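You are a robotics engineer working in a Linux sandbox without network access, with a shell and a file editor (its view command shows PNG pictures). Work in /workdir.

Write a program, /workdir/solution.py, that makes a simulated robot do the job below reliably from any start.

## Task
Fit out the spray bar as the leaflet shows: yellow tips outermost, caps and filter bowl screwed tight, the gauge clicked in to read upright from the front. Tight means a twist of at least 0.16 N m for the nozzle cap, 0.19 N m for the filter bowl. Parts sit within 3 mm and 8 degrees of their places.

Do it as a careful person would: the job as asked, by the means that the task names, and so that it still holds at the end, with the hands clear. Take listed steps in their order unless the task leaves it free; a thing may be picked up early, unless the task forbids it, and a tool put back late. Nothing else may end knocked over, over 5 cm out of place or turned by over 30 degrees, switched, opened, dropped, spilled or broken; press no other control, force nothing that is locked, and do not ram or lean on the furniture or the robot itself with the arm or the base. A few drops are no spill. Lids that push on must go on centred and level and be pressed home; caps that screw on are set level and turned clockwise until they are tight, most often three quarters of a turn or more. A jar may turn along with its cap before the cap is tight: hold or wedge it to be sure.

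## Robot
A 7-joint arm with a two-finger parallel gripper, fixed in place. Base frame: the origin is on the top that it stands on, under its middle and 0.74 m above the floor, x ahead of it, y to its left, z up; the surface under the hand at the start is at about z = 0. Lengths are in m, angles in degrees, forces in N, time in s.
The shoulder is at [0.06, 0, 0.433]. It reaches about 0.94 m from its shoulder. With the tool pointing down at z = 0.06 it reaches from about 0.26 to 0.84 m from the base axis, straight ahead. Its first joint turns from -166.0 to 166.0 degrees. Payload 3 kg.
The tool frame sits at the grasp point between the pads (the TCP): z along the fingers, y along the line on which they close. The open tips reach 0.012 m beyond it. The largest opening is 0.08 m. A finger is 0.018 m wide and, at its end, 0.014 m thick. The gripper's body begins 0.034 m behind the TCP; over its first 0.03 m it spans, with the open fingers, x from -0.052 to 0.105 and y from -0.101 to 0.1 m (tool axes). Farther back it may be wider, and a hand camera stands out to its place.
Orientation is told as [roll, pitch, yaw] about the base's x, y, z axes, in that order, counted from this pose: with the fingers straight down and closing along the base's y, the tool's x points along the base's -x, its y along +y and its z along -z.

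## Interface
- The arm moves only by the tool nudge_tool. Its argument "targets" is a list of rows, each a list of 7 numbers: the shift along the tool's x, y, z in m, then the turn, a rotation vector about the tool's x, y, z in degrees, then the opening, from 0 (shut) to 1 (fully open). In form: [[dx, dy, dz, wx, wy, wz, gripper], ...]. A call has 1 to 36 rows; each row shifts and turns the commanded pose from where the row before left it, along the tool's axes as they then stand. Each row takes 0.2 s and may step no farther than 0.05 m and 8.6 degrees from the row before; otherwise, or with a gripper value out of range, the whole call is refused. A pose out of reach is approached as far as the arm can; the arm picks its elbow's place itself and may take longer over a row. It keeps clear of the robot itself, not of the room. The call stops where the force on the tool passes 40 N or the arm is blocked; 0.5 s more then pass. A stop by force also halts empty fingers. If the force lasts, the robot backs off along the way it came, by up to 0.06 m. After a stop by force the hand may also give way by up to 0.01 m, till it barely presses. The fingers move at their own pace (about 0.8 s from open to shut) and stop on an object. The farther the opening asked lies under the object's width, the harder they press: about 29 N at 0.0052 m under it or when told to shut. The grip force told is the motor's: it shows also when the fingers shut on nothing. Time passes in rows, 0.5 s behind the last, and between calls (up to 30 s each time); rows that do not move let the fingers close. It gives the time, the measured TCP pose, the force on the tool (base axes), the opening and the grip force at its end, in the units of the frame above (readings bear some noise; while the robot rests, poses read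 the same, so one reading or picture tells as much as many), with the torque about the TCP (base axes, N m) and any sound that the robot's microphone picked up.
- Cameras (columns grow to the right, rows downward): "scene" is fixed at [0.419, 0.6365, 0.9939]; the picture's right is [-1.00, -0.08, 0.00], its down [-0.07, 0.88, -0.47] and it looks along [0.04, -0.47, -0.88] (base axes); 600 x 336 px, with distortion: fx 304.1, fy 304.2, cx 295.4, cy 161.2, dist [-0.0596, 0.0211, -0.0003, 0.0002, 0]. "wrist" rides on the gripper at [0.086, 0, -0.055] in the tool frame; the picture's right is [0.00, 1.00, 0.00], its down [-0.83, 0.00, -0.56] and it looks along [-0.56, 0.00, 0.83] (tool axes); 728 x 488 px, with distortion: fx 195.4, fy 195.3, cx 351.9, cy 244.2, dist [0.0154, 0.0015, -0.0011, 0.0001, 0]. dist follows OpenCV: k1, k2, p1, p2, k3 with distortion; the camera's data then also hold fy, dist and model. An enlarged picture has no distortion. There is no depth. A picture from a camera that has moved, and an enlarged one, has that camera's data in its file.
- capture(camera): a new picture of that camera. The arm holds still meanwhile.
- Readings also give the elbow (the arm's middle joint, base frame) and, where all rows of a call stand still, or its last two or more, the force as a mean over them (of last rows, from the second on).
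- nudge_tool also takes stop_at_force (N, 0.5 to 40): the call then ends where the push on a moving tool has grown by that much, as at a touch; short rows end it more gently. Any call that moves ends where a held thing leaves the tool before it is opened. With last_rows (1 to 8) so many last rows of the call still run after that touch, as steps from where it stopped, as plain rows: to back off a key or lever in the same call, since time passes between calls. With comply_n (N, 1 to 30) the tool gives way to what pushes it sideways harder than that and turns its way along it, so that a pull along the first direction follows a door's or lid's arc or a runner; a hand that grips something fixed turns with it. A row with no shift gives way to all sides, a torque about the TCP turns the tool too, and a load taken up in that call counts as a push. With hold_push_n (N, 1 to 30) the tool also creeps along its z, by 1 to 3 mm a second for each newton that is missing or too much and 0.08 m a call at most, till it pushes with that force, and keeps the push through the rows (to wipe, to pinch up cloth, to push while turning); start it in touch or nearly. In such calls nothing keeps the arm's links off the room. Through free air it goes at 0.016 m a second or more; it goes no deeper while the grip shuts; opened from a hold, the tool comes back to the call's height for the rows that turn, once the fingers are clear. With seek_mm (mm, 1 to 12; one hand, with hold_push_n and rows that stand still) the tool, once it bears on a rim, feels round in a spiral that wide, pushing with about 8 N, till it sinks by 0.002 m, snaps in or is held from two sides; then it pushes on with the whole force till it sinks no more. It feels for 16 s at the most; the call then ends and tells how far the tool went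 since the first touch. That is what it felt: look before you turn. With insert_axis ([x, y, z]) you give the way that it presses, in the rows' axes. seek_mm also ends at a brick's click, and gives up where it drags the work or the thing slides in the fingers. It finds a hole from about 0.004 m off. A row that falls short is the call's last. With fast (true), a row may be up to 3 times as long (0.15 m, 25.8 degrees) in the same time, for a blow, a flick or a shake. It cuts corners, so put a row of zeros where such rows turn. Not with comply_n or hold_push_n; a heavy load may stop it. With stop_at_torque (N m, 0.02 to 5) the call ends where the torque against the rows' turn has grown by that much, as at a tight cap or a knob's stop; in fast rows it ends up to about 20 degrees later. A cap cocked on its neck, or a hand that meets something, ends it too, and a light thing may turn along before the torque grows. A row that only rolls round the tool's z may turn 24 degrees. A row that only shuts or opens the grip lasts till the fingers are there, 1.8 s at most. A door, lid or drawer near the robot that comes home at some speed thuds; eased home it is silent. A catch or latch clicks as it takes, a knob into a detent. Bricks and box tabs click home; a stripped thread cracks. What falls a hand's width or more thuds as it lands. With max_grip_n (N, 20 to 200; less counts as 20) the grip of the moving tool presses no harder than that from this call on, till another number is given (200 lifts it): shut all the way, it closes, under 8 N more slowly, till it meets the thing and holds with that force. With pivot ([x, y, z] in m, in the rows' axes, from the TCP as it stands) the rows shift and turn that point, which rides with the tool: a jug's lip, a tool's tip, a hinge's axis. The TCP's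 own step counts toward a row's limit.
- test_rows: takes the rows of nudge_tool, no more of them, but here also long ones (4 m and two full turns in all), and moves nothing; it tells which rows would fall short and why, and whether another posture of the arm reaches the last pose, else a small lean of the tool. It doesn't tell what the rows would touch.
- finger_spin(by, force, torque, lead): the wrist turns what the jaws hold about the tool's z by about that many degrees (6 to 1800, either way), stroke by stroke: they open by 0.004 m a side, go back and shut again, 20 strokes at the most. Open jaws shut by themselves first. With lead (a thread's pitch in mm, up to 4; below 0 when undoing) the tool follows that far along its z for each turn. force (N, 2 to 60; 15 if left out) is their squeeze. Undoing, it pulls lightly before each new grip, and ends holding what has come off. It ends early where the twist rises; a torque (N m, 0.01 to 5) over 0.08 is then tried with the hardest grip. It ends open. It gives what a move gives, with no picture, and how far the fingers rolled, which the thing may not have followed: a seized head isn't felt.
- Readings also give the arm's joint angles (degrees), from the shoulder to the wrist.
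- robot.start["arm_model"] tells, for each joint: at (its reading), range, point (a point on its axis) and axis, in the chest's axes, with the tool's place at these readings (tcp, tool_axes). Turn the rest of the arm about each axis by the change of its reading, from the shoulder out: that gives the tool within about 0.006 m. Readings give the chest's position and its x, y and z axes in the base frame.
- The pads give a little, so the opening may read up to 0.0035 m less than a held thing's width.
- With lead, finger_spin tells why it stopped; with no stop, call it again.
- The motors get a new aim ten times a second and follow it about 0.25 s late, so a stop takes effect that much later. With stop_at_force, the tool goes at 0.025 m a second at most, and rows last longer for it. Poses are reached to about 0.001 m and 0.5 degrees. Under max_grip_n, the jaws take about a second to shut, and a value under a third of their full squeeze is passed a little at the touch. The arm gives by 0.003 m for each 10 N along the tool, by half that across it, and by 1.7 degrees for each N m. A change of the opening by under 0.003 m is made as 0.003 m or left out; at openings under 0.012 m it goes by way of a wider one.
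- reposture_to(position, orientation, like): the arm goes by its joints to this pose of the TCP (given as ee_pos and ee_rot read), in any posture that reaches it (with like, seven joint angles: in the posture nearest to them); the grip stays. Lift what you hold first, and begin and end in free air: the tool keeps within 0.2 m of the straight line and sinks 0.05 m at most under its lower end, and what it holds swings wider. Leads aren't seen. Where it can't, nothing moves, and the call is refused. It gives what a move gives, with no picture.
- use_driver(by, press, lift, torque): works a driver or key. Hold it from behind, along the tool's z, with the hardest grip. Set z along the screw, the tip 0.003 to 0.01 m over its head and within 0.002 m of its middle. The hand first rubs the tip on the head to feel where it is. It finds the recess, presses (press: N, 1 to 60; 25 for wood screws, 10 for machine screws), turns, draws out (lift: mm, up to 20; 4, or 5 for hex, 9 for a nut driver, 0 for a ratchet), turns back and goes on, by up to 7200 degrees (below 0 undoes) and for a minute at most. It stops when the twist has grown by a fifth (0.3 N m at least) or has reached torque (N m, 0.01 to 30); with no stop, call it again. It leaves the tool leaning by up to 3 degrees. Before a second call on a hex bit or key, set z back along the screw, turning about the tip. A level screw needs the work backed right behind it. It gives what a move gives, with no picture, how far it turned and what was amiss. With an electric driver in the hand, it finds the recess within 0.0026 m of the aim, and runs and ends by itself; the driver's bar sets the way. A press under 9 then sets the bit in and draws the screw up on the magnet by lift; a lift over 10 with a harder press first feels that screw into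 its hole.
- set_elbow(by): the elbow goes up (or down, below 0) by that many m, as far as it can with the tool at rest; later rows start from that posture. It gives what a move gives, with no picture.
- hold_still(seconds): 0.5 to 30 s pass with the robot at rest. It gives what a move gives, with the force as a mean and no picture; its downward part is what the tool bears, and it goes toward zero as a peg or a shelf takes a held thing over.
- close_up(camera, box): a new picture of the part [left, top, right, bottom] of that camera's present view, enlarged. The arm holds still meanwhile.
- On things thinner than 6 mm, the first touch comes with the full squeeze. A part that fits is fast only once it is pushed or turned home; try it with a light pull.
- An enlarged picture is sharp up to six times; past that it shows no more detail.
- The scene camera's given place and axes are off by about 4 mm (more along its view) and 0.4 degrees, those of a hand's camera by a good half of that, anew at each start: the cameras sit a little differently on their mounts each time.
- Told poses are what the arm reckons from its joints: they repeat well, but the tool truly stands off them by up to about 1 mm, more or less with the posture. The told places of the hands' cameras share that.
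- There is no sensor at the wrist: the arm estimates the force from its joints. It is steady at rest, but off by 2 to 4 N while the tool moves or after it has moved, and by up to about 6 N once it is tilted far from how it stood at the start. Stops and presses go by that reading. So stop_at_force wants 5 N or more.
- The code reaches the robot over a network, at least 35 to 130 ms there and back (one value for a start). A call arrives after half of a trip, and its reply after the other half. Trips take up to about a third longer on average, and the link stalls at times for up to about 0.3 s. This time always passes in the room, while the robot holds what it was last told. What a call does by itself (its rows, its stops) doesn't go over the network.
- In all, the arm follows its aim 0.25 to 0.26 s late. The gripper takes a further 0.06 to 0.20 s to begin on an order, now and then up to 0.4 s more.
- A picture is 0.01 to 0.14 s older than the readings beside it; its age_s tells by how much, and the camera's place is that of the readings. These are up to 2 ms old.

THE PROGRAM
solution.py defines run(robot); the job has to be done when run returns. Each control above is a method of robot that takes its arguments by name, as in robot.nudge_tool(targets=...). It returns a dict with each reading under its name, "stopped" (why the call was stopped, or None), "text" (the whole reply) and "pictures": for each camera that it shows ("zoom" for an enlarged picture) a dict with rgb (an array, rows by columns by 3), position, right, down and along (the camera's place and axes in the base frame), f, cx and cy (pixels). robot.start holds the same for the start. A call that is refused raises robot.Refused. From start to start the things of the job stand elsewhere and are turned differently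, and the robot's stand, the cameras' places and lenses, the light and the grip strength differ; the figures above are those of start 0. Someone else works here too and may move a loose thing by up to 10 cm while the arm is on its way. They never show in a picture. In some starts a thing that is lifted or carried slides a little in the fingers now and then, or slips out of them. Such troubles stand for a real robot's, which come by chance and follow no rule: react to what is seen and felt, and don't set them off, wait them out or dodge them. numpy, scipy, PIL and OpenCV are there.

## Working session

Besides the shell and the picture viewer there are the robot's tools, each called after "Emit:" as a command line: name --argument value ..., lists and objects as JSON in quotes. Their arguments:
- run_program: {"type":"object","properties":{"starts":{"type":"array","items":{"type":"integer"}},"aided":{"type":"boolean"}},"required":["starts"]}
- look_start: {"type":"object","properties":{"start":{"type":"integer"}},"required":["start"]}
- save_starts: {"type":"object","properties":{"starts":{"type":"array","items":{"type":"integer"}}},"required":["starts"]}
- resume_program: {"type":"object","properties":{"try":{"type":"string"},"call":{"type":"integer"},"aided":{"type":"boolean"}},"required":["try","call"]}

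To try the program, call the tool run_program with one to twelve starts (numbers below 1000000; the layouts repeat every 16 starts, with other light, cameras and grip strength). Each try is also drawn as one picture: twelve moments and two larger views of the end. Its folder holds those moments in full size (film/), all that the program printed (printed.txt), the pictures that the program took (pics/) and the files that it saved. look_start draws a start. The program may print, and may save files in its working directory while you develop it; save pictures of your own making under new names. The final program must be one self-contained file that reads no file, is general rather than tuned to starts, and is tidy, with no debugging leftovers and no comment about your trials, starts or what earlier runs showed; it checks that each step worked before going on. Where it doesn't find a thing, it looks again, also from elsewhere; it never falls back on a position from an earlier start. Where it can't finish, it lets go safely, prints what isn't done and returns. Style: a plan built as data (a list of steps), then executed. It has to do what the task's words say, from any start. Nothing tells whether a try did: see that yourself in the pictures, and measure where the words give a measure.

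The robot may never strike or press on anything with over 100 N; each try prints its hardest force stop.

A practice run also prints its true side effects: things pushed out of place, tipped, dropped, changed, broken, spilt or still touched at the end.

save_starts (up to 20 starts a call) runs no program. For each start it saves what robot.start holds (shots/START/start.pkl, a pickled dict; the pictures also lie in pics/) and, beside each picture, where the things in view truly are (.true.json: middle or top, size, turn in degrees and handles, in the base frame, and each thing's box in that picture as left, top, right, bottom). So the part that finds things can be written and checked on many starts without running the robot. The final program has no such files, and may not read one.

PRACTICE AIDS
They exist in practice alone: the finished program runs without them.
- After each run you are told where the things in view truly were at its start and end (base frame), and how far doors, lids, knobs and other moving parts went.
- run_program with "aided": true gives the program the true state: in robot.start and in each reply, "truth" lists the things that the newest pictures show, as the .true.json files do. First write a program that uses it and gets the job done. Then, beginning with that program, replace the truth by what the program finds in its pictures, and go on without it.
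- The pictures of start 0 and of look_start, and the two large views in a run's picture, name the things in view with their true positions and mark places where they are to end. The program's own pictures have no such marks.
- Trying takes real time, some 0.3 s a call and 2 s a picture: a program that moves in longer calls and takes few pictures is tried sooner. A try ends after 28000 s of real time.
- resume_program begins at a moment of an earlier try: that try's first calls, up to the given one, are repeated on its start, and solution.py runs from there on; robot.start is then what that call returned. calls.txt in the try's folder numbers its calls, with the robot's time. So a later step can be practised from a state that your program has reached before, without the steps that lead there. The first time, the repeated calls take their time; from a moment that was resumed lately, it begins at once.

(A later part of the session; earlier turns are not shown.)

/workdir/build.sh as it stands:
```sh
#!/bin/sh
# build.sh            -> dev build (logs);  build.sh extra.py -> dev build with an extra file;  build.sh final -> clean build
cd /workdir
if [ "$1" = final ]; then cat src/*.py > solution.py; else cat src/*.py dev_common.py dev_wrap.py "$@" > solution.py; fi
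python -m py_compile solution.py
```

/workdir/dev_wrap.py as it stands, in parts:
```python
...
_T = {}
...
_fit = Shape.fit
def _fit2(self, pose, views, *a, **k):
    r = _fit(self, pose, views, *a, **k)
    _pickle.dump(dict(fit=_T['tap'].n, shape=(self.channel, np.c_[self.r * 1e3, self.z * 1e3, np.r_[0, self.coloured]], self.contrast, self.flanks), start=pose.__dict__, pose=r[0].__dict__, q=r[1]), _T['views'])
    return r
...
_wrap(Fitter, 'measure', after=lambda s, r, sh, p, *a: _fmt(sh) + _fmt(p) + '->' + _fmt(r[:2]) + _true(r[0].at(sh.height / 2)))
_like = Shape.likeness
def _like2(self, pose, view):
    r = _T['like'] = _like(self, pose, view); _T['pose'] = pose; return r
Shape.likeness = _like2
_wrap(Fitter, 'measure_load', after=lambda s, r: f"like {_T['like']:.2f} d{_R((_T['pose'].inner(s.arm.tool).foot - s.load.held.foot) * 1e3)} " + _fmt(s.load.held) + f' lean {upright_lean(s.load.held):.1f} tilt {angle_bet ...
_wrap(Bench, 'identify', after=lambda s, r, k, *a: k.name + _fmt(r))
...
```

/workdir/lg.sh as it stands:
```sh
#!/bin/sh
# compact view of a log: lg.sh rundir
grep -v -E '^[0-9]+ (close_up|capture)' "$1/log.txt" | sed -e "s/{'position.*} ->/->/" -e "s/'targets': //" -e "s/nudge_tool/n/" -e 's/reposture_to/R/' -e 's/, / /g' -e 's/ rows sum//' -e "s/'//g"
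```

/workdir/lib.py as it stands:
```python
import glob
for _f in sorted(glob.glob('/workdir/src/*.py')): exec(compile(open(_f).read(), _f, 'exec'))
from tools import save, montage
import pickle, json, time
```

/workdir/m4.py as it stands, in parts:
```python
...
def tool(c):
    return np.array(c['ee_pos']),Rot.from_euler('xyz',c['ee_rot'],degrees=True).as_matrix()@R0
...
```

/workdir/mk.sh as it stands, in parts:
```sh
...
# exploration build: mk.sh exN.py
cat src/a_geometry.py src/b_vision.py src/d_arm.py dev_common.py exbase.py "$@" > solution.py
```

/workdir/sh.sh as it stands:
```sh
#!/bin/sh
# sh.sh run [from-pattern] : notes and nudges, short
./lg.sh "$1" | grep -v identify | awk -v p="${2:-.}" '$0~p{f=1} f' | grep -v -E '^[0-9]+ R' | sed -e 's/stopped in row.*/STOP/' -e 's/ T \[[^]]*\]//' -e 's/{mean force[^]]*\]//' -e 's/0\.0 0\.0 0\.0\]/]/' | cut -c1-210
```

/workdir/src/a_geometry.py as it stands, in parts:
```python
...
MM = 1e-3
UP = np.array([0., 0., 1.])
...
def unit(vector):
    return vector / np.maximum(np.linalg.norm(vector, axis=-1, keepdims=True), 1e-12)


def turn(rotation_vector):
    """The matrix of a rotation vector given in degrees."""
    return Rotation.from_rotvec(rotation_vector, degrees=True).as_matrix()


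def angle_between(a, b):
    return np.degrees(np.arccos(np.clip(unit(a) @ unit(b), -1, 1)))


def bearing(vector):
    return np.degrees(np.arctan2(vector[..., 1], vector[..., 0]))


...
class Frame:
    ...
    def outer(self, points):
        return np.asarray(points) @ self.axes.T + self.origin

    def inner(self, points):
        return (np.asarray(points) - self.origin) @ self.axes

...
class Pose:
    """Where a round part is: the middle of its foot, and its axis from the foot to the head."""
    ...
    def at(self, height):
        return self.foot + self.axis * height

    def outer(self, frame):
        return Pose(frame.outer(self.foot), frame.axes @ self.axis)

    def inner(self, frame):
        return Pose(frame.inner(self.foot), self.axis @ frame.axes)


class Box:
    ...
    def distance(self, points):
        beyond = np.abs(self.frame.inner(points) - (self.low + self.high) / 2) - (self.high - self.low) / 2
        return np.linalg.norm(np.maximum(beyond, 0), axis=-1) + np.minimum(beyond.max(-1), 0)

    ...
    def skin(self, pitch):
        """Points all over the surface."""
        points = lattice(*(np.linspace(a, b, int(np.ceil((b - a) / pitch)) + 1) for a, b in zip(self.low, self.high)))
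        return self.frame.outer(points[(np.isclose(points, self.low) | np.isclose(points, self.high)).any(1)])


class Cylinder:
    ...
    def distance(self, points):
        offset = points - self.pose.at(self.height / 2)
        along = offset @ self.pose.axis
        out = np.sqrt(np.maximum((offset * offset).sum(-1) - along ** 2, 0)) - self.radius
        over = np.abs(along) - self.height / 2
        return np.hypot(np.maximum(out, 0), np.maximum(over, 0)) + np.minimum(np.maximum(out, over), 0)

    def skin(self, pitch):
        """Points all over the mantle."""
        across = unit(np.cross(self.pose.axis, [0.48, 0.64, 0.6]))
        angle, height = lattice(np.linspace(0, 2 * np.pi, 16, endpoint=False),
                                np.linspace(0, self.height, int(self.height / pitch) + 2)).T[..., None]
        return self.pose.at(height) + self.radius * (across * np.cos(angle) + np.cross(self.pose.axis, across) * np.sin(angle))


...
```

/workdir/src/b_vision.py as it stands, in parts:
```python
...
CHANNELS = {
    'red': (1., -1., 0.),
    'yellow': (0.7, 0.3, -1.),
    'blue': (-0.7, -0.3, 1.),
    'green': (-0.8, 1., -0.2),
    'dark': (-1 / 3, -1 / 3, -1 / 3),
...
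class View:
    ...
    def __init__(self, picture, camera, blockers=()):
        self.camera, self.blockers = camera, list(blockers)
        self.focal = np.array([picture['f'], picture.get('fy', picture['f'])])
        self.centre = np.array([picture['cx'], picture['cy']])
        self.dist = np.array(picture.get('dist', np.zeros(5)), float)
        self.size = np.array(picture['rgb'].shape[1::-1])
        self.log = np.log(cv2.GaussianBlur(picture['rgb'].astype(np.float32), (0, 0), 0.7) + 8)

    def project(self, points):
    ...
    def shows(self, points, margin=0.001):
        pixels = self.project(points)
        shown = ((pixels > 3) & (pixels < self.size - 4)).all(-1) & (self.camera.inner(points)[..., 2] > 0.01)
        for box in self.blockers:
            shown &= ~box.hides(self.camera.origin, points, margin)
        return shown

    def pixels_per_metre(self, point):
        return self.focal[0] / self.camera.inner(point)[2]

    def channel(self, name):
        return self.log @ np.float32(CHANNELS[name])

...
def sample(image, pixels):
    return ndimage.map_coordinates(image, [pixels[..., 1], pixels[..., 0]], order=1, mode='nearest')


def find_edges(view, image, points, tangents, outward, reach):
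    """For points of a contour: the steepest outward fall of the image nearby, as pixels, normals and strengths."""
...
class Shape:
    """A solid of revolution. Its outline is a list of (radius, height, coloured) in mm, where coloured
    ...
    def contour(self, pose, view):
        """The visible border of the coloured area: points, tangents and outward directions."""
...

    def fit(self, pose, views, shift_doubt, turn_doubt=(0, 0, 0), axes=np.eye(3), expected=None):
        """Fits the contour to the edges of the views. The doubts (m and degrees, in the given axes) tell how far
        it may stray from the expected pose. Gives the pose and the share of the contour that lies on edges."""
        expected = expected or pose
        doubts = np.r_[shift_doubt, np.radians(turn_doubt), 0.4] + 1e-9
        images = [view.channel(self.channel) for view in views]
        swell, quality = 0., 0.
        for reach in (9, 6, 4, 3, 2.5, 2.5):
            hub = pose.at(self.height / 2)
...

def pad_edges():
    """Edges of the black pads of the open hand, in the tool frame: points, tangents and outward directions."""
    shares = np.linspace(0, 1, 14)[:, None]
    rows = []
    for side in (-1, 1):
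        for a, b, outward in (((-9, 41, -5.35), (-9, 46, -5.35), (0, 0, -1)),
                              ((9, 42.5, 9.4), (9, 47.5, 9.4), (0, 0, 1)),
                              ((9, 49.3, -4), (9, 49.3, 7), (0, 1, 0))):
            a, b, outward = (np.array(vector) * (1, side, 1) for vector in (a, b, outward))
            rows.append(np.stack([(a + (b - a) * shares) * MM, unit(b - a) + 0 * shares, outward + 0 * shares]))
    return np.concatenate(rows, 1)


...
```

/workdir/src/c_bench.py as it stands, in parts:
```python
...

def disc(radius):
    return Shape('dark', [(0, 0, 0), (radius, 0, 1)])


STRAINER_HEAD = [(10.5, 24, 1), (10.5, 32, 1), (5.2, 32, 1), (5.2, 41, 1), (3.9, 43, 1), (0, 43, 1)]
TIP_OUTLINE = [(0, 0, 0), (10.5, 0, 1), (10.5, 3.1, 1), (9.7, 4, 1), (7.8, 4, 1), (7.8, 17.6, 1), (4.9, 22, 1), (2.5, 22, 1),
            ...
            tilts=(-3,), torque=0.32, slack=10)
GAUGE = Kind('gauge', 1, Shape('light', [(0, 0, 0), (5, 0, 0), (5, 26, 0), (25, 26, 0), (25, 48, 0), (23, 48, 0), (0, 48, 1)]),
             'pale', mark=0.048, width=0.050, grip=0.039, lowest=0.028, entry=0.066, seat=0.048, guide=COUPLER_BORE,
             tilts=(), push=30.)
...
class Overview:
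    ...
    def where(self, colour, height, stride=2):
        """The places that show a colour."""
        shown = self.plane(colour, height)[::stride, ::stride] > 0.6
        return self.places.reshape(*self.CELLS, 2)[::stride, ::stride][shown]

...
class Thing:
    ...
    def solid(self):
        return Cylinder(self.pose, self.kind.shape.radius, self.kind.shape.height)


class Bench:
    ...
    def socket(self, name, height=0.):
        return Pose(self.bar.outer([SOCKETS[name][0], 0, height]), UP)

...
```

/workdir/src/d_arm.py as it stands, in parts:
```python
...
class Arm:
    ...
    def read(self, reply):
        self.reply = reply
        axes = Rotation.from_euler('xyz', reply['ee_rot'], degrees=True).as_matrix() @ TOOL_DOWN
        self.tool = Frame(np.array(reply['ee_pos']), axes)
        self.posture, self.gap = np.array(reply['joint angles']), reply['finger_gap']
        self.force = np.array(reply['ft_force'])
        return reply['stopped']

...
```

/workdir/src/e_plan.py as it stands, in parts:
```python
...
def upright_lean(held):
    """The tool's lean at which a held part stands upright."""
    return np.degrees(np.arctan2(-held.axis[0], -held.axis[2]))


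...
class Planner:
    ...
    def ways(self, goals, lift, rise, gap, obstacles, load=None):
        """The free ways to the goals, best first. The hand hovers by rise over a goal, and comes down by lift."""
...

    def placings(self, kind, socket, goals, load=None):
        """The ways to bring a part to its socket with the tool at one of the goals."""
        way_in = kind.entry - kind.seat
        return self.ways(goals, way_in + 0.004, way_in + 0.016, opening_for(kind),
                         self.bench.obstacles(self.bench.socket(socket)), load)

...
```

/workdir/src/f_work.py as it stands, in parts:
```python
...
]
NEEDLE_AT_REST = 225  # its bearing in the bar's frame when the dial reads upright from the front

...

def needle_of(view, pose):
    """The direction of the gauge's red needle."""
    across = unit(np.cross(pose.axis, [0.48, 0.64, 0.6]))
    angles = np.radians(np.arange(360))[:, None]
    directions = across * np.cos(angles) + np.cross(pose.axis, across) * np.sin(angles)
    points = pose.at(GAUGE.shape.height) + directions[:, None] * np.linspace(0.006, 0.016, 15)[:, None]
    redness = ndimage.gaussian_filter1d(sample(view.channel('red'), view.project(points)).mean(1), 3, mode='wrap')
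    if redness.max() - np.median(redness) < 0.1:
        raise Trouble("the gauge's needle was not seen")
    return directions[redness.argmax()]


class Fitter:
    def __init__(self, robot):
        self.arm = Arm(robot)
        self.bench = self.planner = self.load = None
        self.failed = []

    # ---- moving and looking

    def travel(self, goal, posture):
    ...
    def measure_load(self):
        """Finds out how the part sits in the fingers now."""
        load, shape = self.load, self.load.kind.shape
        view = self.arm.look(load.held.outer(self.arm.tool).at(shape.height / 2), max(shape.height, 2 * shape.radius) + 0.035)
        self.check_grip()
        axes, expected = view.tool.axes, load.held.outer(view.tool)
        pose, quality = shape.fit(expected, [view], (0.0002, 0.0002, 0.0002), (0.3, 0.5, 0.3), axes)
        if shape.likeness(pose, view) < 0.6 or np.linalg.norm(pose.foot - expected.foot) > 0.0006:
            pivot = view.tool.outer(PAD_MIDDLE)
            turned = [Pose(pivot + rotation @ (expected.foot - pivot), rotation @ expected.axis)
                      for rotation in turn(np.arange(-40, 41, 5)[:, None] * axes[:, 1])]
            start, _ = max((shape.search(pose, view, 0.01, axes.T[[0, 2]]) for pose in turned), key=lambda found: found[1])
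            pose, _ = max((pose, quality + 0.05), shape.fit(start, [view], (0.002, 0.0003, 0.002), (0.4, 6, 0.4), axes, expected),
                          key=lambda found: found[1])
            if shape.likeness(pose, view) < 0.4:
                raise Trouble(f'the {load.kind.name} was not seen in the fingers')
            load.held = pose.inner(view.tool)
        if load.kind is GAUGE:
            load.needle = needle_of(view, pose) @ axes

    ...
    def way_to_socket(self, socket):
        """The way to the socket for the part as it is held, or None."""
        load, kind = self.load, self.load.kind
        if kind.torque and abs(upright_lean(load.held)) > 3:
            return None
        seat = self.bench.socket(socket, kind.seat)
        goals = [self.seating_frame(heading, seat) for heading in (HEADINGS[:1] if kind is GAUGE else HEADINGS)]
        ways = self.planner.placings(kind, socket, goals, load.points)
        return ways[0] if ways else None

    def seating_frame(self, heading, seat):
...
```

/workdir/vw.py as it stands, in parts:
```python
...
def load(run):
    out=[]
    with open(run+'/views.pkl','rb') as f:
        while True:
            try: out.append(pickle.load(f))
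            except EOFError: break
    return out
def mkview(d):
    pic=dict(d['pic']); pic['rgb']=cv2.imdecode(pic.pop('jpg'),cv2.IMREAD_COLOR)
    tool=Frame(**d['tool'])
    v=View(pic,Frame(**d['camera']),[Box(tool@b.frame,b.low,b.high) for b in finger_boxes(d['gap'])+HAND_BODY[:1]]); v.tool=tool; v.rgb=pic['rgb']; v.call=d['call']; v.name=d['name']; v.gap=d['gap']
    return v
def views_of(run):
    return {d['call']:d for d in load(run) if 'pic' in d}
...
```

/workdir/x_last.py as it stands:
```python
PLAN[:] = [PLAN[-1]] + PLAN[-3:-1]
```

View /workdir/v/a.png

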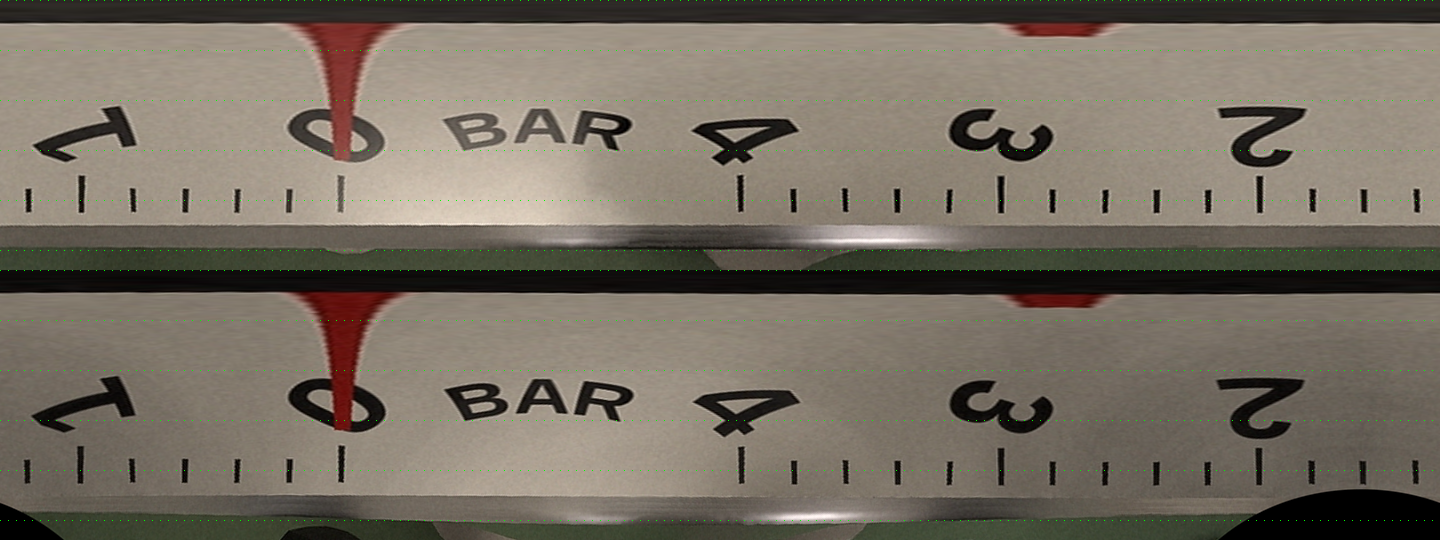

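```bash
cd /workdir && python - <<'EOF'
s=open('src/b_vision.py').read()
s=s.replace('''    def fit(self, pose, views, shift_doubt''','''    def sight(self, pose, view, reach):
        """Points of the contour, each with the pixel where its edge shows, the edge's normal and its strength."""
        points, tangents, outward = self.contour(pose, view)
        return points, *find_edges(view, view.channel(self.channel), points, tangents, outward, reach)

    def fit(self, pose, views, shift_doubt''')
a=s.index("    def fit(self, pose, views, shift_doubt"); b=s.index("def pad_edges")
s=s[:a]+'''    def fit(self, pose, view, shift_doubt, turn_doubt=(0, 0, 0), axes=np.eye(3), expected=None):
        """Fits the contour to the edges of a view. The doubts (m and degrees, in the given axes) tell how far
        it may stray from the expected pose. Gives the pose and the share of the contour that lies on edges."""
        expected = expected or pose
        doubts = np.r_[shift_doubt, np.radians(turn_doubt), 0.4] + 1e-9
        swell, quality = 0., 0.
        for reach in (9, 6, 4, 3, 2.5, 2.5):
            points, edges, normals, strength = self.sight(pose, view, reach)
            if len(points) < 12:
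                return pose, 0.
            hub, pixels = pose.at(self.height / 2), view.project(points)
            strayed = np.r_[(hub - expected.at(self.height / 2)) @ axes, np.cross(expected.axis, pose.axis) @ axes, swell]
            error = ((edges - pixels) * normals).sum(1) - swell
            moves = [axis + 0 * points for axis in axes.T] + [np.cross(axis, points - hub) for axis in axes.T]
            slopes = np.stack([((view.project(points + 1e-6 * move) - pixels) * normals).sum(1) / 1e-6
                               for move in moves] + [np.ones(len(points))], 1)
            sharp = np.clip(strength / self.contrast - 0.5, 0, 1)
            weight = np.sqrt(sharp / (1 + (3 * error / reach) ** 2) * 50 / len(points))
            step = doubts * np.linalg.lstsq(np.vstack([np.eye(7), slopes * doubts * weight[:, None]]),
                                            np.r_[-strayed / doubts, error * weight], rcond=None)[0]
            axis = turn(np.degrees(axes @ step[3:6])) @ pose.axis
            pose = Pose(hub + axes @ step[:3] - axis * self.height / 2, axis)
            swell, quality = swell + step[6], float(np.mean((np.abs(error) < 1.8) & (strength > self.contrast)))
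        return pose, quality


def disc(radius):
    return Shape('dark', [(0, 0, 0), (radius, 0, 1)])


class Dial(Shape):
    """The gauge. Its case is a mirror, so it is known by the hub, the needle and the ticks on its top."""
    HUB = disc(2.25)
    TICK_ANGLES, TICK_RADII = -13. * np.arange(21), np.where(np.arange(21) % 5, 20., 19.35) * MM

    def on_face(self, pose, radii, angles):
        across = unit(np.cross(pose.axis, [0.48, 0.64, 0.6]))
        angles = np.radians(angles)[..., None]
        directions = across * np.cos(angles) + np.cross(pose.axis, across) * np.sin(angles)
        return pose.at(self.height) + np.asarray(radii)[..., None] * directions

    def ticks(self, pose, view):
        """The angle of the scale's zero, and where each tick shows and how clearly."""
        spokes = self.on_face(pose, np.linspace(0.006, 0.015, 12), np.arange(360.)[:, None])
        zero = ndimage.gaussian_filter1d(sample(view.channel('red'), view.project(spokes)).mean(1), 3, mode='wrap').argmax()
        radii, sides = np.arange(17, 23.1, 0.15)[:, None] * MM, np.linspace(-6, 6, 33)
        dark = sample(view.channel('dark'), view.project(self.on_face(pose, radii, zero + self.TICK_ANGLES[:, None, None] + sides)))
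        dark -= np.median(dark, 2, keepdims=True)
        strength = dark.max((1, 2))
        weight = np.maximum(dark - 0.4 * strength[:, None, None], 1e-9)
        radius, side = ((weight * value).sum((1, 2)) / weight.sum((1, 2)) for value in (radii, sides))
        points = self.on_face(pose, radius, zero + self.TICK_ANGLES + side)
        return zero + np.median(side), points, strength * ((weight > 1e-6).mean((1, 2)) < 0.2)

    def needle(self, pose, view):
        return self.on_face(pose, 1., self.ticks(pose, view)[0]) - pose.at(self.height)

    def sight(self, pose, view, reach):
        zero, found, strength = self.ticks(pose, view)
        points = self.on_face(pose, self.TICK_RADII, zero + self.TICK_ANGLES)
        shown = np.repeat(np.flatnonzero(view.shows(points)), 4)
        normals = np.resize([[1., 0.], [0., 1.], [-1., 0.], [0., -1.]], (len(shown), 2))
        return points[shown], view.project(found[shown]), normals, strength[shown]

    def likeness(self, pose, view):
        points, pixels, _, strength = self.sight(pose, view, 0)
        near = np.linalg.norm(view.project(points) - pixels, axis=1) < 0.8 * MM * view.pixels_per_metre(pose.foot)
        return float(np.mean(near & (strength > self.contrast))) if len(points) > 24 else 0.

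    def search(self, pose, view, span, plane=np.eye(3)[:2]):
        hub, score = self.HUB.search(Pose(pose.at(self.height), pose.axis), view, span, plane)
        pose = Pose(hub.at(-self.height), pose.axis)
        return pose, (score + self.likeness(pose, view)) / 2


'''+s[b:]
s=s.replace("""        return self.log @ np.float32(CHANNELS[name])""","""        if name not in self.channels:
            self.channels[name] = self.log @ np.float32(CHANNELS[name])
        return self.channels[name]""")
s=s.replace("self.camera, self.blockers = camera, list(blockers)","self.camera, self.blockers, self.channels = camera, list(blockers), {}")
open('src/b_vision.py','w').write(s)
s=open('src/c_bench.py').read()
s=s.replace('''def disc(radius):
    return Shape('dark', [(0, 0, 0), (radius, 0, 1)])


''','')
s=s.replace("Shape('light', [(0, 0, 0), (5, 0, 0), (5, 26, 0), (25, 26, 0), (25, 48, 0), (23, 48, 0), (0, 48, 1)])","Dial('dark', [(0, 0, 0), (5, 0, 0), (5, 26, 0), (25, 26, 0), (25, 48, 0), (0, 48, 0)])")
s=s.replace("[view]","view")
open('src/c_bench.py','w').write(s)
s=open('src/f_work.py').read()
s=s.replace("[view]","view").replace("NEEDLE_AT_REST = 225","NEEDLE_AT_REST = 220")
a=s.index("def needle_of"); b=s.index("class Fitter")
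s=s[:a]+s[b:]
s=s.replace("load.needle = needle_of(view, pose) @ axes","load.needle = shape.needle(pose, view) @ axes")
s=s.replace("""        ways = self.planner.placings(kind, socket, goals, load.points)
        return ways[0] if ways else None
""","""        ways = self.planner.placings(kind, socket, goals, load.points, self.rise_to_see(goals[0], socket)) \\
            or self.planner.placings(kind, socket, goals, load.points)
        return ways[0] if ways else None

    def rise_to_see(self, goal, socket):
        \"\"\"How far the part has to hover over its entry for the camera to see past it to what it goes onto.\"\"\"
        kind, (shape, height) = self.load.kind, self.load.kind.guide
        shown = shape.z[1:][shape.coloured]
        guide = Cylinder(self.bench.socket(socket, height + shown.min()), shape.radius, np.ptp(shown)).skin(1)
        for rise in np.arange(0.016, 0.08, 0.01):
            eye = goal.inner(guide - UP * (kind.entry - kind.seat + rise))
            if Thing(kind, self.load.held).solid.distance(np.linspace(self.arm.mount.origin, eye, 40).reshape(-1, 3)).min() > 0:
                break
        return rise
""".replace("eye = goal","points = goal").replace("self.arm.mount.origin, eye,","self.arm.mount.origin, points,"))
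open('src/f_work.py','w').write(s)
s=open('src/e_plan.py').read()
s=s.replace("def placings(self, kind, socket, goals, load=None):","def placings(self, kind, socket, goals, load=None, rise=0.016):").replace("way_in + 0.016,","way_in + rise,")
open('src/e_plan.py','w').write(s)
s=open('dev_wrap.py').read()
s=s.replace("def _fit2(self, pose, views, *a, **k):\n    r = _fit(self, pose, views, *a, **k)","def _fit2(self, pose, view, *a, **k):\n    r = _fit(self, pose, view, *a, **k)")
s=s.replace("""_like = Shape.likeness
def _like2(self, pose, view):
    r = _T['like'] = _like(self, pose, view); _T['pose'] = pose; return r
Shape.likeness = _like2
""","""def _likes(cls):
    f = cls.likeness
    def g(self, pose, view):
        r = _T['like'] = f(self, pose, view); _T['pose'] = pose; return r
    cls.likeness = g
_likes(Shape); _likes(Dial)
""")
open('dev_wrap.py','w').write(s)
EOF
cat > t8.py <<'EOF'
from vw import *
np.set_printoptions(suppress=True)
R='runs/016_start0'; V=views_of(R); D=load(R); sh=GAUGE.shape
for c in [d['call'] for d in D if d.get('name')=='find_new' and np.linalg.norm(d['point'][:2]-(.224,-.046))<.02]+[100,105]:
    v=mkview(V[c]); p,sc=sh.search(Pose(np.array([.229,-.041,.007]),UP),v,.014); p,q=sh.fit(p,v,(.004,.004,.002),(3,3,0)); print(c,round(sc,2),np.round(p.foot*1e3,2),np.round(p.axis,3),q,sh.likeness(p,v),bearing(sh.needle(p,v)))
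held=p.inner(v.tool); print(np.round(held.foot*1e3,2),upright_lean(held))
for c in (111,115,120,130,137,148,164):
    v=mkview(V[c]); e=held.outer(v.tool); p,q=sh.fit(sh.search(e,v,.01,v.tool.axes.T[[0,2]])[0],v,(.004,.001,.004),(.4,6,.4),v.tool.axes); held=p.inner(v.tool)
    print(c,np.round(held.foot*1e3,2),round(upright_lean(held),1),q,sh.likeness(p,v),round(bearing(sh.needle(p,v)),1),'tilt',round(angle_between(p.axis,UP),1),[(t['tilt'],t['yaw']) for t in V[c]['truth'] if 'gauge' in t['name']])
EOF
python t8.py
```

```text
72 1.0 [226.04 -46.81   6.69] [-0.018  0.005  1.   ] 1.0 1.0 85.10972443193216
100 1.0 [223.97 -46.47   7.05] [0.004 0.004 1.   ] 1.0 1.0 85.12459455257137
105 1.0 [223.77 -46.42   7.62] [0.002 0.004 1.   ] 1.0 1.0 85.06925489723774
[-21.55   0.32  38.9 ] -29.97570113517338
111 [-20.33  -0.22  39.49] -30.1 0.9761904761904762 1.0 84.9 tilt 0.3 [(0, -135.0)]
115 [-20.34  -0.24  39.49] -30.1 0.9761904761904762 1.0 84.9 tilt 0.3 [(0, -135.0)]
120 [-20.32  -0.27  39.49] -30.1 0.9761904761904762 0.9523809523809523 102.0 tilt 7.5 [(7, -118.0)]
130 [-10.7   -0.16  38.35] -18.3 0.9705882352941176 0.9411764705882353 101.0 tilt 4.0 [(4, -119.0)]
137 [-9.11 -0.2  37.97] -16.6 1.0 1.0 96.0 tilt 2.0 [(2, -124.0)]
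148 [-3.88 -0.18 37.17] -10.1 1.0 1.0 95.8 tilt 7.5 [(8, -124.0)]
164 [-2.6   0.41 30.48] -7.4 0.23684210526315788 0.1 59.1 tilt 9.6 [(26, -149.0)]
```

```bash
cd /workdir; ./build.sh x_last.py
```

```text
(no output)
```

Emit:
run_program --starts '[0]' --aided true

```text
start 0: the program ran to its end; ended at 485 s after 410 calls; force stops 0; side effects: sb element is still touched; picture: runs/017_start0/film.png
truly, at the start (base frame, m): nozzle strainer middle [0.378, 0.166, 0.022], turned 48.0 degrees; nozzle seal middle [0.687, 0.286, 0.017], turned -135.0 degrees; nozzle strainer middle [0.605, 0.024, 0.022], turned 160.0 degrees; nozzle seal middle [0.655, 0.254, 0.017], turned -135.0 degrees; blue spray tip middle [0.196, -0.266, 0.011], turned 174.0 degrees; nozzle strainer middle [0.388, 0.233, 0.022], turned 172.0 degrees; nozzle seal middle [0.623, 0.222, 0.017], turned -135.0 degrees; blue spray tip middle [0.175, -0.215, 0.011], turned -165.0 degrees; nozzle strainer middle [0.829, 0.14, 0.022], turned 47.0 degrees; nozzle seal middle [0.591, 0.19, 0.017], turned -135.0 degrees; yellow spray tip middle [0.056, -0.241, 0.011], turned -132.0 degrees; filter element middle [0.548, 0.387, 0.028], turned -129.0 degrees; nozzle cap middle [0.24, -0.226, 0.014], turned -151.0 degrees; nozzle cap middle [0.14, -0.313, 0.014], turned -141.0 degrees; nozzle cap middle [0.372, -0.352, 0.014], turned -138.0 degrees; nozzle cap middle [0.294, -0.308, 0.014], turned 63.0 degrees
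truly, at the end (base frame, m): nozzle strainer middle [0.378, 0.166, 0.022], turned 48.0 degrees; nozzle seal middle [0.687, 0.286, 0.017], turned -135.0 degrees; nozzle strainer middle [0.605, 0.024, 0.022], turned 160.0 degrees; nozzle seal middle [0.655, 0.254, 0.017], turned -135.0 degrees; blue spray tip middle [0.196, -0.266, 0.011], turned 174.0 degrees; nozzle strainer middle [0.388, 0.233, 0.022], turned 172.0 degrees; nozzle seal middle [0.623, 0.222, 0.017], turned -135.0 degrees; blue spray tip middle [0.175, -0.215, 0.011], turned -165.0 degrees; nozzle strainer middle [0.829, 0.14, 0.022], turned 47.0 degrees; nozzle seal middle [0.591, 0.19, 0.017], turned -135.0 degrees; yellow spray tip middle [0.056, -0.241, 0.011], turned -132.0 degrees; filter element middle [0.522, 0.097, 0.124], turned -159.0 degrees; nozzle cap middle [0.24, -0.226, 0.014], turned -151.0 degrees; nozzle cap middle [0.14, -0.313, 0.014], turned -141.0 degrees; filter bowl middle [0.347, 0.087, 0.023], turned 11.0 degrees; pressure gauge middle [0.283, -0.141, 0.073], turned -134.0 degrees
Stopped because the filter element does not go into place. Not done: filter element on neck, filter bowl on neck
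```

```bash
cd /workdir && ./sh.sh runs/017_start0 '> put' | head -52 | grep -v -E 'g [0-9.]+} ->'; python vw.py runs/017_start0 | cut -c1-700
```

```text
  # > put (coupler Way(at [287.4 -142.2 90.5] h340 l-30 hov[0.0 0.0 94.0] c0.07 q[-27.0 2.0 -3.0 159.0 -6.0 48.0 -4.0]))
  # measure_load like 1.00 d[-0.1 -0.1 -0.0] P[-19.6 0.0 37.8]ax[0.502 0.0 -0.865] lean -30.1 tilt 0.1 TRUE gauge d[-0.8 0.5 0.3] tilt 0 yaw -135.0 needle 220.0
  # measure SdarkP[285.6 -141.5 65.0]->(P[287.3 -144.9 65.0] 0.182) TRUE none
119 n {9 [-12.5 -0.0 21.6 ] g 0.0 stop_at_force: 30.0} -> 119.9 [0.2874 -0.1425 0.0917] [0.0 30.3 -20.2] F [-5.4 2.3 16.2] gap 0.0491 28.7    
  # seat (F[287.4 -142.2 90.5] h339.9 P[285.6 -141.5 48.0]) -> True 
  # measure SdarkP[285.6 -141.5 48.0]->(P[284.4 -142.1 49.3]ax[0.002 0.006 1.0] 1) TRUE gauge d[-1.5 0.9 -0.3] tilt 0 yaw -134.0
  # > fit (filter element neck)
  # choose (filter element neck) -> (filter elementP[549.6 387.6 -0.0] Way(at [549.6 387.6 49.4] h40 l-0 hov[0.0 0.0 72.0] c0.00 q[38.0 41.0 -0.0 108.0 0.0 31.0 -2.0])) 10.2s
  # > take (filter elementP[549.6 387.6 -0.0] Way(at [549.6 387.6 49.4] h40 l-0 hov[0.0 0.0 72.0] c0.00 q[38.0 41.0 -0.0 108.0 0.0 31.0 -2.0]))
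  # notice 4 4 2 2 4 1 0 1
  # measure SgreenP[549.6 387.6 -0.0]->(P[548.4 388.5 -0.1] 0.893) TRUE element d[-0.4 -1.5 0.1] tilt 0 yaw -129.0
133 n {7 [0.0 0.0 68.0 ] g 37.0 stop_at_force: 10} -> 149.5 [0.5484 0.388 0.0538] [0.0 0.1 40.1] F [-2.0 2.2 1.6] gap 0.0372 0.0    
134 n {2 [0.0 0.0 4.0 ] g 37.0 stop_at_force: 10} -> 151.3 [0.5487 0.389 0.0495] [0.0 0.1 40.1] F [-2.0 2.4 1.6] gap 0.0372 0.0    
  # measure SgreenP[548.4 388.5 -0.1]->(P[547.7 388.4 0.4] 0.913) TRUE element d[0.3 -1.4 -0.4] tilt 0 yaw -129.0
137 n {1 [0.7 0.3 -0.5 ] g 37.0 stop_at_force: 10} -> 153.4 [0.5475 0.3888 0.0494] [0.0 0.1 40.1] F [-1.4 2.8 1.1] gap 0.0372 0.2    
  # measure_load like 0.93 d[0.1 0.4 0.0] P[-0.8 -0.1 48.6]ax[0.009 0.003 -1.0] lean -0.5 tilt 0.5 TRUE element d[-0.8 -0.2 -1.0] tilt 0 yaw -129.0
  # way_to_socket (neck) -> Way(at [522.9 97.3 88.6] h10 l-1 hov[0.0 0.0 56.0] c0.01 q[12.0 22.0 0.0 141.0 0.0 18.0 2.0]) 
  # > put (neck Way(at [522.9 97.3 88.6] h10 l-1 hov[0.0 0.0 56.0] c0.01 q[12.0 22.0 0.0 141.0 0.0 18.0 2.0]))
  # measure_load like 0.92 d[-0.3 -0.0 0.2] P[-0.8 -0.1 48.6]ax[0.009 0.003 -1.0] lean -0.5 tilt 0.1 TRUE element d[0.0 -0.2 -1.1] tilt 0 yaw -159.0
  # measure SdarkP[523.3 97.4 59.0]->(P[522.2 97.2 59.6] 1) TRUE none
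149 n {9 [-0.3 -0.1 27.0 ] g 0.0 stop_at_force: 7.0} -> 168.3 [0.5219 0.097 0.0934] [0.2 0.4 10.2] F [-2.5 0.8 1.9] gap 0.025 29.2 STOP
150 n {3 [-0.1 -0.0 7.2 0.0 0.1 0.2] g 0.0 stop_at_force: 7.0} -> 169.5 [0.522 0.0971 0.0934] [0.2 0.4 9.9] F [-4.1 0.6 1.1] gap 0.025 28.8 STOP
  # seat (F[521.9 97.1 89.2] h10.0 P[522.2 97.2 40.6]) -> False 
  # measure_load like 0.92 d[-0.1 0.5 0.0] P[-0.8 -0.1 48.6]ax[0.009 0.003 -1.0] lean -0.5 tilt 0.1 TRUE element d[-0.7 -0.0 -0.8] tilt 0 yaw -159.0
  # measure SdarkP[523.3 97.4 59.0]->(P[522.1 97.7 59.7] 0.965) TRUE none
157 n {9 [-0.3 -0.1 27.0 ] g 0.0 stop_at_force: 7.0} -> 177.9 [0.5208 0.0972 0.0935] [0.1 0.4 9.9] F [-1.0 2.0 -1.0] gap 0.025 28.8 STOP
158 n {3 [-0.1 -0.0 7.2 -0.0 0.1 -0.1] g 0.0 stop_at_force: 7.0} -> 179.2 [0.5214 0.0975 0.0935] [0.2 0.9 9.9] F [-1.4 1.2 -0.4] gap 0.025 29.1 STOP
  # seat (F[521.8 97.6 89.3] h10.0 P[522.1 97.7 40.7]) -> False 
  # measure_load like 0.92 d[-0.1 -0.1 -0.3] P[-0.8 -0.1 48.6]ax[0.009 0.003 -1.0] lean -0.5 tilt 0.4 TRUE element d[-0.1 -0.8 -0.1] tilt 1 yaw -159.0
  # measure SdarkP[523.3 97.4 59.0]->(P[522.2 97.4 59.7] 0.917) TRUE none
165 n {9 [-0.3 -0.1 27.0 ] g 0.0 stop_at_force: 7.0} -> 187.6 [0.521 0.0975 0.0936] [0.2 0.5 9.9] F [-0.4 2.3 -0.4] gap 0.025 28.9 STOP
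166 n {3 [-0.1 -0.0 7.3 0.1 0.0 -0.1] g 0.0 stop_at_force: 7.0} -> 188.8 [0.5212 0.0975 0.0936] [0.1 0.4 9.9] F [-1.3 1.9 0.4] gap 0.025 29.1 STOP
  # seat (F[521.9 97.3 89.3] h10.0 P[522.2 97.4 40.7]) -> False 
  # measure_load like 0.92 d[0.0 0.2 0.1] P[-0.8 -0.1 48.6]ax[0.009 0.003 -1.0] lean -0.5 tilt 0.1 TRUE element d[-0.8 -0.1 -0.4] tilt 0 yaw -159.0
  # measure SdarkP[523.3 97.4 59.0]->(P[522.3 97.4 59.7] 0.971) TRUE none
6:survey 11:survey 16:survey 20:look_at 48:sight_soc 50:sight_soc 54:look_at 74:sight_soc 76:sight_soc 78:sight_soc 80:sight_soc 82:sight_soc 84:sight_soc 88:look_at 96:sight_soc 100:take 102:measure 107:measure 112:measure_l 115:measure_l 117:measure 125:measure 129:take 131:measure 136:measure 142:measure_l 145:measure_l 147:measure 153:measure_l 155:measure 161:measure_l 163:measure 169:measure_l 171:measure 178:measure_l 180:measure 186:measure_l 188:measure 194:measure_l 196:measure 202:measure_l 204:measure 211:measure_l 213:measure 220:measure_l 222:measure 228:measure_l 230:measure 236:measure_l 238:measure 245:measure_l 247:measure 253:measure_l 255:measure 261:measure_l 263:measure
```

```bash
cd /workdir && grep -n -i -E 'click|sound|thud' runs/01[2-7]*/log.txt | cut -c1-400 | head; grep -E '^(118|119|120|121|122) ' runs/017_start0/log.txt | cut -c1-400; python vw.py runs/017_start0 115 117 125 147 -g
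```

```text
118 nudge_tool {'targets': '10 rows sum [-36.1, 0.0, 62.3, 0.0, 0.0, -0.0] g 0.0'} -> 117.5 [0.2875, -0.1425, 0.113] [0.1, 30.2, -20.1] F [-1.0, 0.9, 0.8] T [0.0, -0.19, 0.0] gap 0.0494 28.7    
119 nudge_tool {'targets': '9 rows sum [-12.5, -0.0, 21.6, 0.0, 0.0, 0.0] g 0.0', 'stop_at_force': 30.0} -> 119.9 [0.2874, -0.1425, 0.0917] [0.0, 30.3, -20.2] F [-5.4, 2.3, 16.2] T [-0.17, -0.3, 0.07] gap 0.0491 28.7    
120 nudge_tool {'targets': '1 rows sum [0.0, 0.0, 0.0, 0.0, 0.0, 0.0] g 61.0'} -> 122.5 [0.2868, -0.1426, 0.0927] [0.1, 30.2, -20.1] F [-0.8, 1.8, 0.7] T [-0.21, -0.23, 0.11] gap 0.0611 0.0   {'mean force': [-1.07, 1.86, 0.87]} 
121 nudge_tool {'targets': '3 rows sum [10.5, 0.0, -18.0, 0.0, 0.0, 0.0] g 61.0'} -> 123.8 [0.2877, -0.1421, 0.1086] [0.1, 30.2, -20.1] F [-3.5, 0.2, -3.2] T [0.04, -0.18, -0.12] gap 0.0611 0.0    
122 nudge_tool {'targets': '1 rows sum [2.1, -0.5, -3.3, 0.0, 0.1, 0.1] g 61.0'} -> 124.6 [0.2872, -0.1419, 0.1124] [0.1, 30.2, -20.1] F [-2.7, 0.6, -3.3] T [-0.17, -0.15, -0.02] gap 0.0611 0.1    
```

View /workdir/v/a.png

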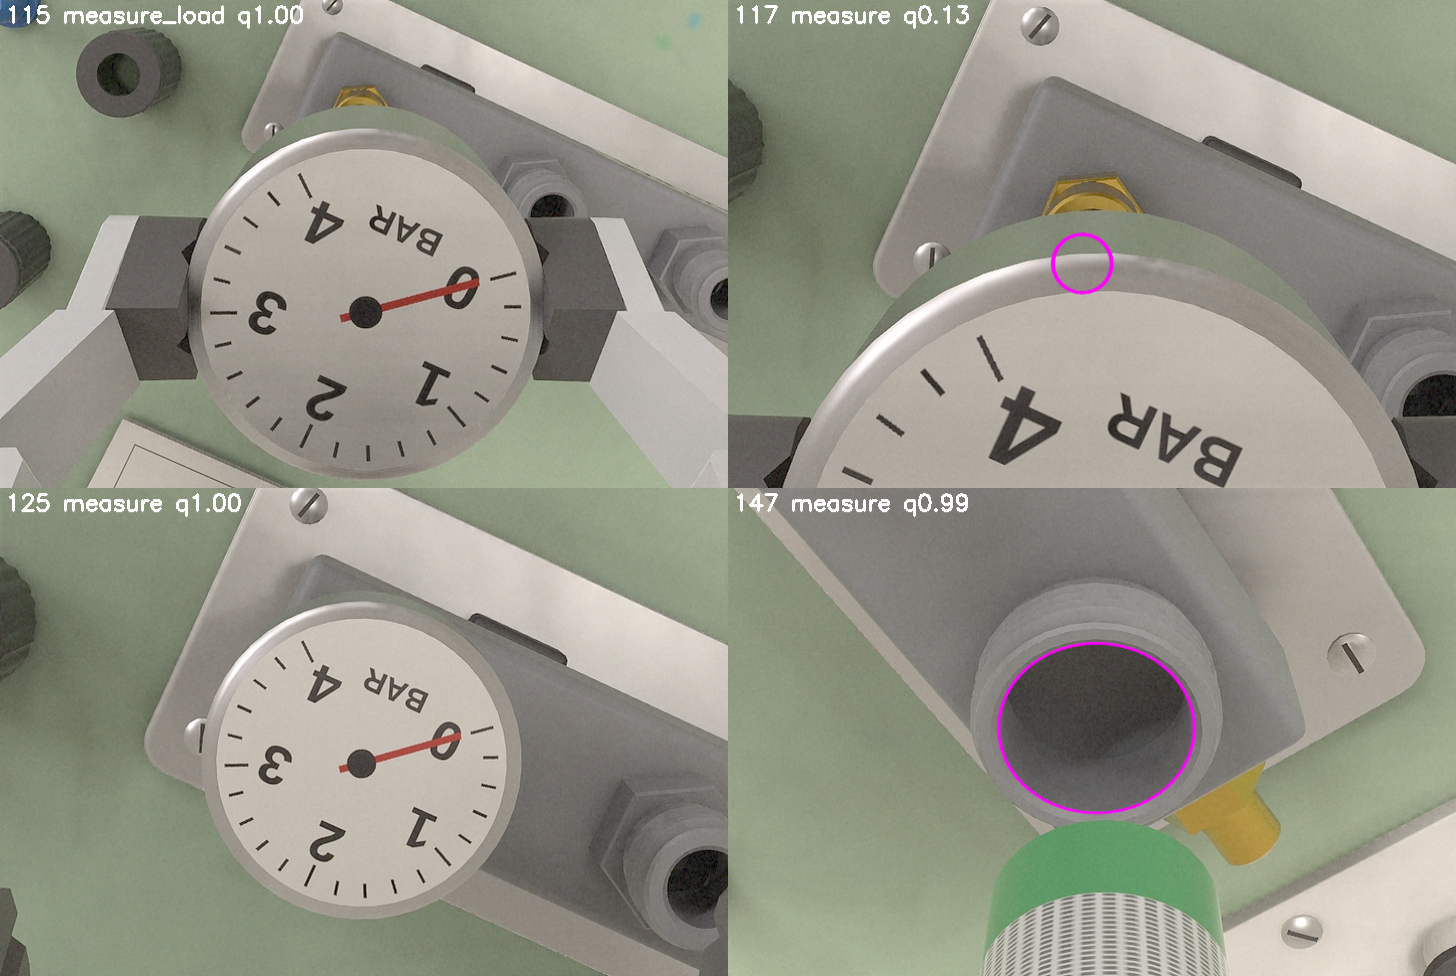

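```bash
cd /workdir && cat > solution.py <<'EOF'
import numpy as np
def run(robot):
    d = np.array([-.5, 0, .866])
    def go(mm, g=0, n=1, **k):
        r = robot.nudge_tool(targets=[[*(d * mm / n / 1e3).tolist(), 0, 0, 0, g]] * n, **k)
        print(mm, r['ee_pos'], r['ft_force'], r['stopped'] or '', [l for l in r['text'].split('\n') if l.split(':')[0] not in r or 'sound' in l])
    go(14, n=7)
    for k in range(11): go(2 if k < 4 else 1.5)
    go(-8, n=4); go(-3); go(-3); go(-3)
    print([t for t in robot.capture(camera='wrist')['truth'] if 'gauge' in t['name']])
EOF
```

```text
(no output)
```

Emit:
resume_program --try "017_start0" --call 118 --aided true

```text
start 0: the program ran to its end; ended at 133 s after 17 calls; force stops 0; side effects: sb gauge is still touched; picture: runs/018_start0/film.png
truly, at the start (base frame, m): nozzle strainer middle [0.378, 0.166, 0.022], turned 48.0 degrees; nozzle seal middle [0.687, 0.286, 0.017], turned -135.0 degrees; nozzle strainer middle [0.605, 0.024, 0.022], turned 160.0 degrees; nozzle seal middle [0.655, 0.254, 0.017], turned -135.0 degrees; blue spray tip middle [0.196, -0.266, 0.011], turned 174.0 degrees; nozzle strainer middle [0.388, 0.233, 0.022], turned 172.0 degrees; nozzle seal middle [0.623, 0.222, 0.017], turned -135.0 degrees; blue spray tip middle [0.175, -0.215, 0.011], turned -165.0 degrees; nozzle strainer middle [0.829, 0.14, 0.022], turned 47.0 degrees; nozzle seal middle [0.591, 0.19, 0.017], turned -135.0 degrees; yellow spray tip middle [0.056, -0.241, 0.011], turned -132.0 degrees; filter element middle [0.548, 0.387, 0.028], turned -129.0 degrees; nozzle cap middle [0.24, -0.226, 0.014], turned -151.0 degrees; nozzle cap middle [0.14, -0.313, 0.014], turned -141.0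 degrees; nozzle cap middle [0.372, -0.352, 0.014], turned -138.0 degrees; nozzle cap middle [0.294, -0.308, 0.014], turned 63.0 degrees
truly, at the end (base frame, m): nozzle strainer middle [0.378, 0.166, 0.022], turned 48.0 degrees; yellow spray tip middle [0.095, -0.21, 0.011], turned -103.0 degrees; nozzle strainer middle [0.605, 0.024, 0.022], turned 160.0 degrees; blue spray tip middle [0.196, -0.266, 0.011], turned 174.0 degrees; nozzle strainer middle [0.388, 0.233, 0.022], turned 172.0 degrees; blue spray tip middle [0.175, -0.215, 0.011], turned -165.0 degrees; nozzle strainer middle [0.829, 0.14, 0.022], turned 47.0 degrees; yellow spray tip middle [0.056, -0.241, 0.011], turned -132.0 degrees; filter element middle [0.548, 0.387, 0.028], turned -129.0 degrees; nozzle cap middle [0.24, -0.226, 0.014], turned -151.0 degrees; nozzle cap middle [0.14, -0.313, 0.014], turned -141.0 degrees; nozzle cap middle [0.294, -0.308, 0.014], turned 63.0 degrees; filter bowl middle [0.347, 0.087, 0.023], turned 11.0 degrees; pressure gauge middle [0.283, -0.141, 0.082], turned -135.0 degrees; leaflet middle [0.597, -0.207, 0.133], turned -135.0 degrees
14 [0.2869, -0.1424, 0.0993] [-4.4, 1.2, 2.0]  []
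2 [0.2871, -0.1425, 0.0971] [-3.9, 1.7, 1.6]  []
2 [0.2874, -0.1423, 0.095] [-4.7, 1.1, 0.4]  []
2 [0.2872, -0.1424, 0.093] [-4.6, 0.2, 1.2]  []
2 [0.2872, -0.1423, 0.0924] [-5.4, 1.1, 6.0]  []
1.5 [0.2872, -0.1423, 0.0922] [-5.9, 1.2, 8.7]  []
1.5 [0.287, -0.1424, 0.0916] [-7.2, 2.0, 15.8]  []
1.5 [0.2865, -0.1426, 0.0908] [-9.3, 2.3, 17.6]  []
1.5 [0.2865, -0.1426, 0.0908] [-9.1, 3.4, 23.7]  []
1.5 [0.2866, -0.1426, 0.0906] [-10.0, 3.1, 26.9]  []
1.5 [0.2871, -0.1428, 0.0893] [-9.3, 4.0, 27.9]  []
1.5 [0.2874, -0.143, 0.0872] [-8.2, 3.2, 27.4]  []
-8 [0.287, -0.1428, 0.0872] [-4.4, 0.8, -0.9]  []
-3 [0.287, -0.1428, 0.0872] [-1.5, -0.3, -13.1]  []
-3 [0.288, -0.1426, 0.094] [-2.6, 2.3, -1.7]  []
-3 [0.2879, -0.1425, 0.0973] [-1.8, 0.9, -3.3]  []
[{'name': 'pressure gauge', 'centre': [0.283, -0.141, 0.082], 'size': [0.05, 0.05, 0.048], 'yaw': -135.0, 'tilt': 0, 'foot_top_z': [0.058, 0.107]}]
```

```bash
cd /workdir && cat > solution.py <<'EOF'
import numpy as np
def run(robot):
    d = np.array([-.5, 0, .866])
    def go(mm, g=0, n=1, **k):
        r = robot.nudge_tool(targets=[[*(d * mm / n / 1e3).tolist(), 0, 0, 0, g]] * n, **k)
        print(mm, r['ee_pos'], r['ft_force'], r['stopped'] or '', r['text'].split('chest axes')[1].split('\n')[1:])
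    go(22, n=11)
    for k in range(7): go(1)
    go(-7, n=4); go(-1); go(-1)
    print([t for t in robot.capture(camera='wrist')['truth'] if 'gauge' in t['name']])
EOF
```

```text
(no output)
```

Emit:
resume_program --try "017_start0" --call 118 --aided true

```text
start 0: the program ran to its end; ended at 129 s after 12 calls; force stops 0; side effects: sb gauge is still touched; picture: runs/019_start0/film.png
truly, at the start (base frame, m): nozzle strainer middle [0.378, 0.166, 0.022], turned 48.0 degrees; nozzle seal middle [0.687, 0.286, 0.017], turned -135.0 degrees; nozzle strainer middle [0.605, 0.024, 0.022], turned 160.0 degrees; nozzle seal middle [0.655, 0.254, 0.017], turned -135.0 degrees; blue spray tip middle [0.196, -0.266, 0.011], turned 174.0 degrees; nozzle strainer middle [0.388, 0.233, 0.022], turned 172.0 degrees; nozzle seal middle [0.623, 0.222, 0.017], turned -135.0 degrees; blue spray tip middle [0.175, -0.215, 0.011], turned -165.0 degrees; nozzle strainer middle [0.829, 0.14, 0.022], turned 47.0 degrees; nozzle seal middle [0.591, 0.19, 0.017], turned -135.0 degrees; yellow spray tip middle [0.056, -0.241, 0.011], turned -132.0 degrees; filter element middle [0.548, 0.387, 0.028], turned -129.0 degrees; nozzle cap middle [0.24, -0.226, 0.014], turned -151.0 degrees; nozzle cap middle [0.14, -0.313, 0.014], turned -141.0 degrees; nozzle cap middle [0.372, -0.352, 0.014], turned -138.0 degrees; nozzle cap middle [0.294, -0.308, 0.014], turned 63.0 degrees
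truly, at the end (base frame, m): nozzle strainer middle [0.378, 0.166, 0.022], turned 48.0 degrees; yellow spray tip middle [0.095, -0.21, 0.011], turned -103.0 degrees; nozzle strainer middle [0.605, 0.024, 0.022], turned 160.0 degrees; blue spray tip middle [0.196, -0.266, 0.011], turned 174.0 degrees; nozzle strainer middle [0.388, 0.233, 0.022], turned 172.0 degrees; blue spray tip middle [0.175, -0.215, 0.011], turned -165.0 degrees; nozzle strainer middle [0.829, 0.14, 0.022], turned 47.0 degrees; yellow spray tip middle [0.056, -0.241, 0.011], turned -132.0 degrees; filter element middle [0.548, 0.387, 0.028], turned -129.0 degrees; nozzle cap middle [0.24, -0.226, 0.014], turned -151.0 degrees; nozzle cap middle [0.14, -0.313, 0.014], turned -141.0 degrees; nozzle cap middle [0.294, -0.308, 0.014], turned 63.0 degrees; filter bowl middle [0.347, 0.087, 0.023], turned 11.0 degrees; pressure gauge middle [0.283, -0.141, 0.072], turned -135.0 degrees; leaflet middle [0.597, -0.207, 0.133], turned -135.0 degrees
22 [0.2871, -0.1424, 0.0924] [-5.2, 1.4, 9.1]  []
1 [0.2871, -0.1425, 0.0922] [-5.8, 1.4, 11.8]  []
1 [0.2871, -0.1425, 0.0918] [-6.2, 1.5, 14.4]  []
1 [0.2871, -0.1425, 0.0918] [-6.6, 1.6, 15.7]  []
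1 [0.287, -0.1425, 0.0916] [-4.4, 2.6, 18.0]  []
1 [0.2866, -0.1428, 0.0911] [-8.9, 2.3, 23.0]  ['heard: snap']
1 [0.2866, -0.1428, 0.0911] [-9.2, 2.7, 27.6]  []
1 [0.2867, -0.1428, 0.0909] [-9.5, 2.6, 29.8]  []
-7 [0.2863, -0.1427, 0.0908] [-4.6, 0.3, 4.3]  []
-1 [0.2863, -0.1427, 0.0908] [-3.6, -0.2, 0.3]  []
-1 [0.2863, -0.1427, 0.0908] [-2.8, -0.6, -3.3]  []
[{'name': 'pressure gauge', 'centre': [0.283, -0.141, 0.072], 'size': [0.05, 0.05, 0.048], 'yaw': -135.0, 'tilt': 0, 'foot_top_z': [0.048, 0.096]}]
```

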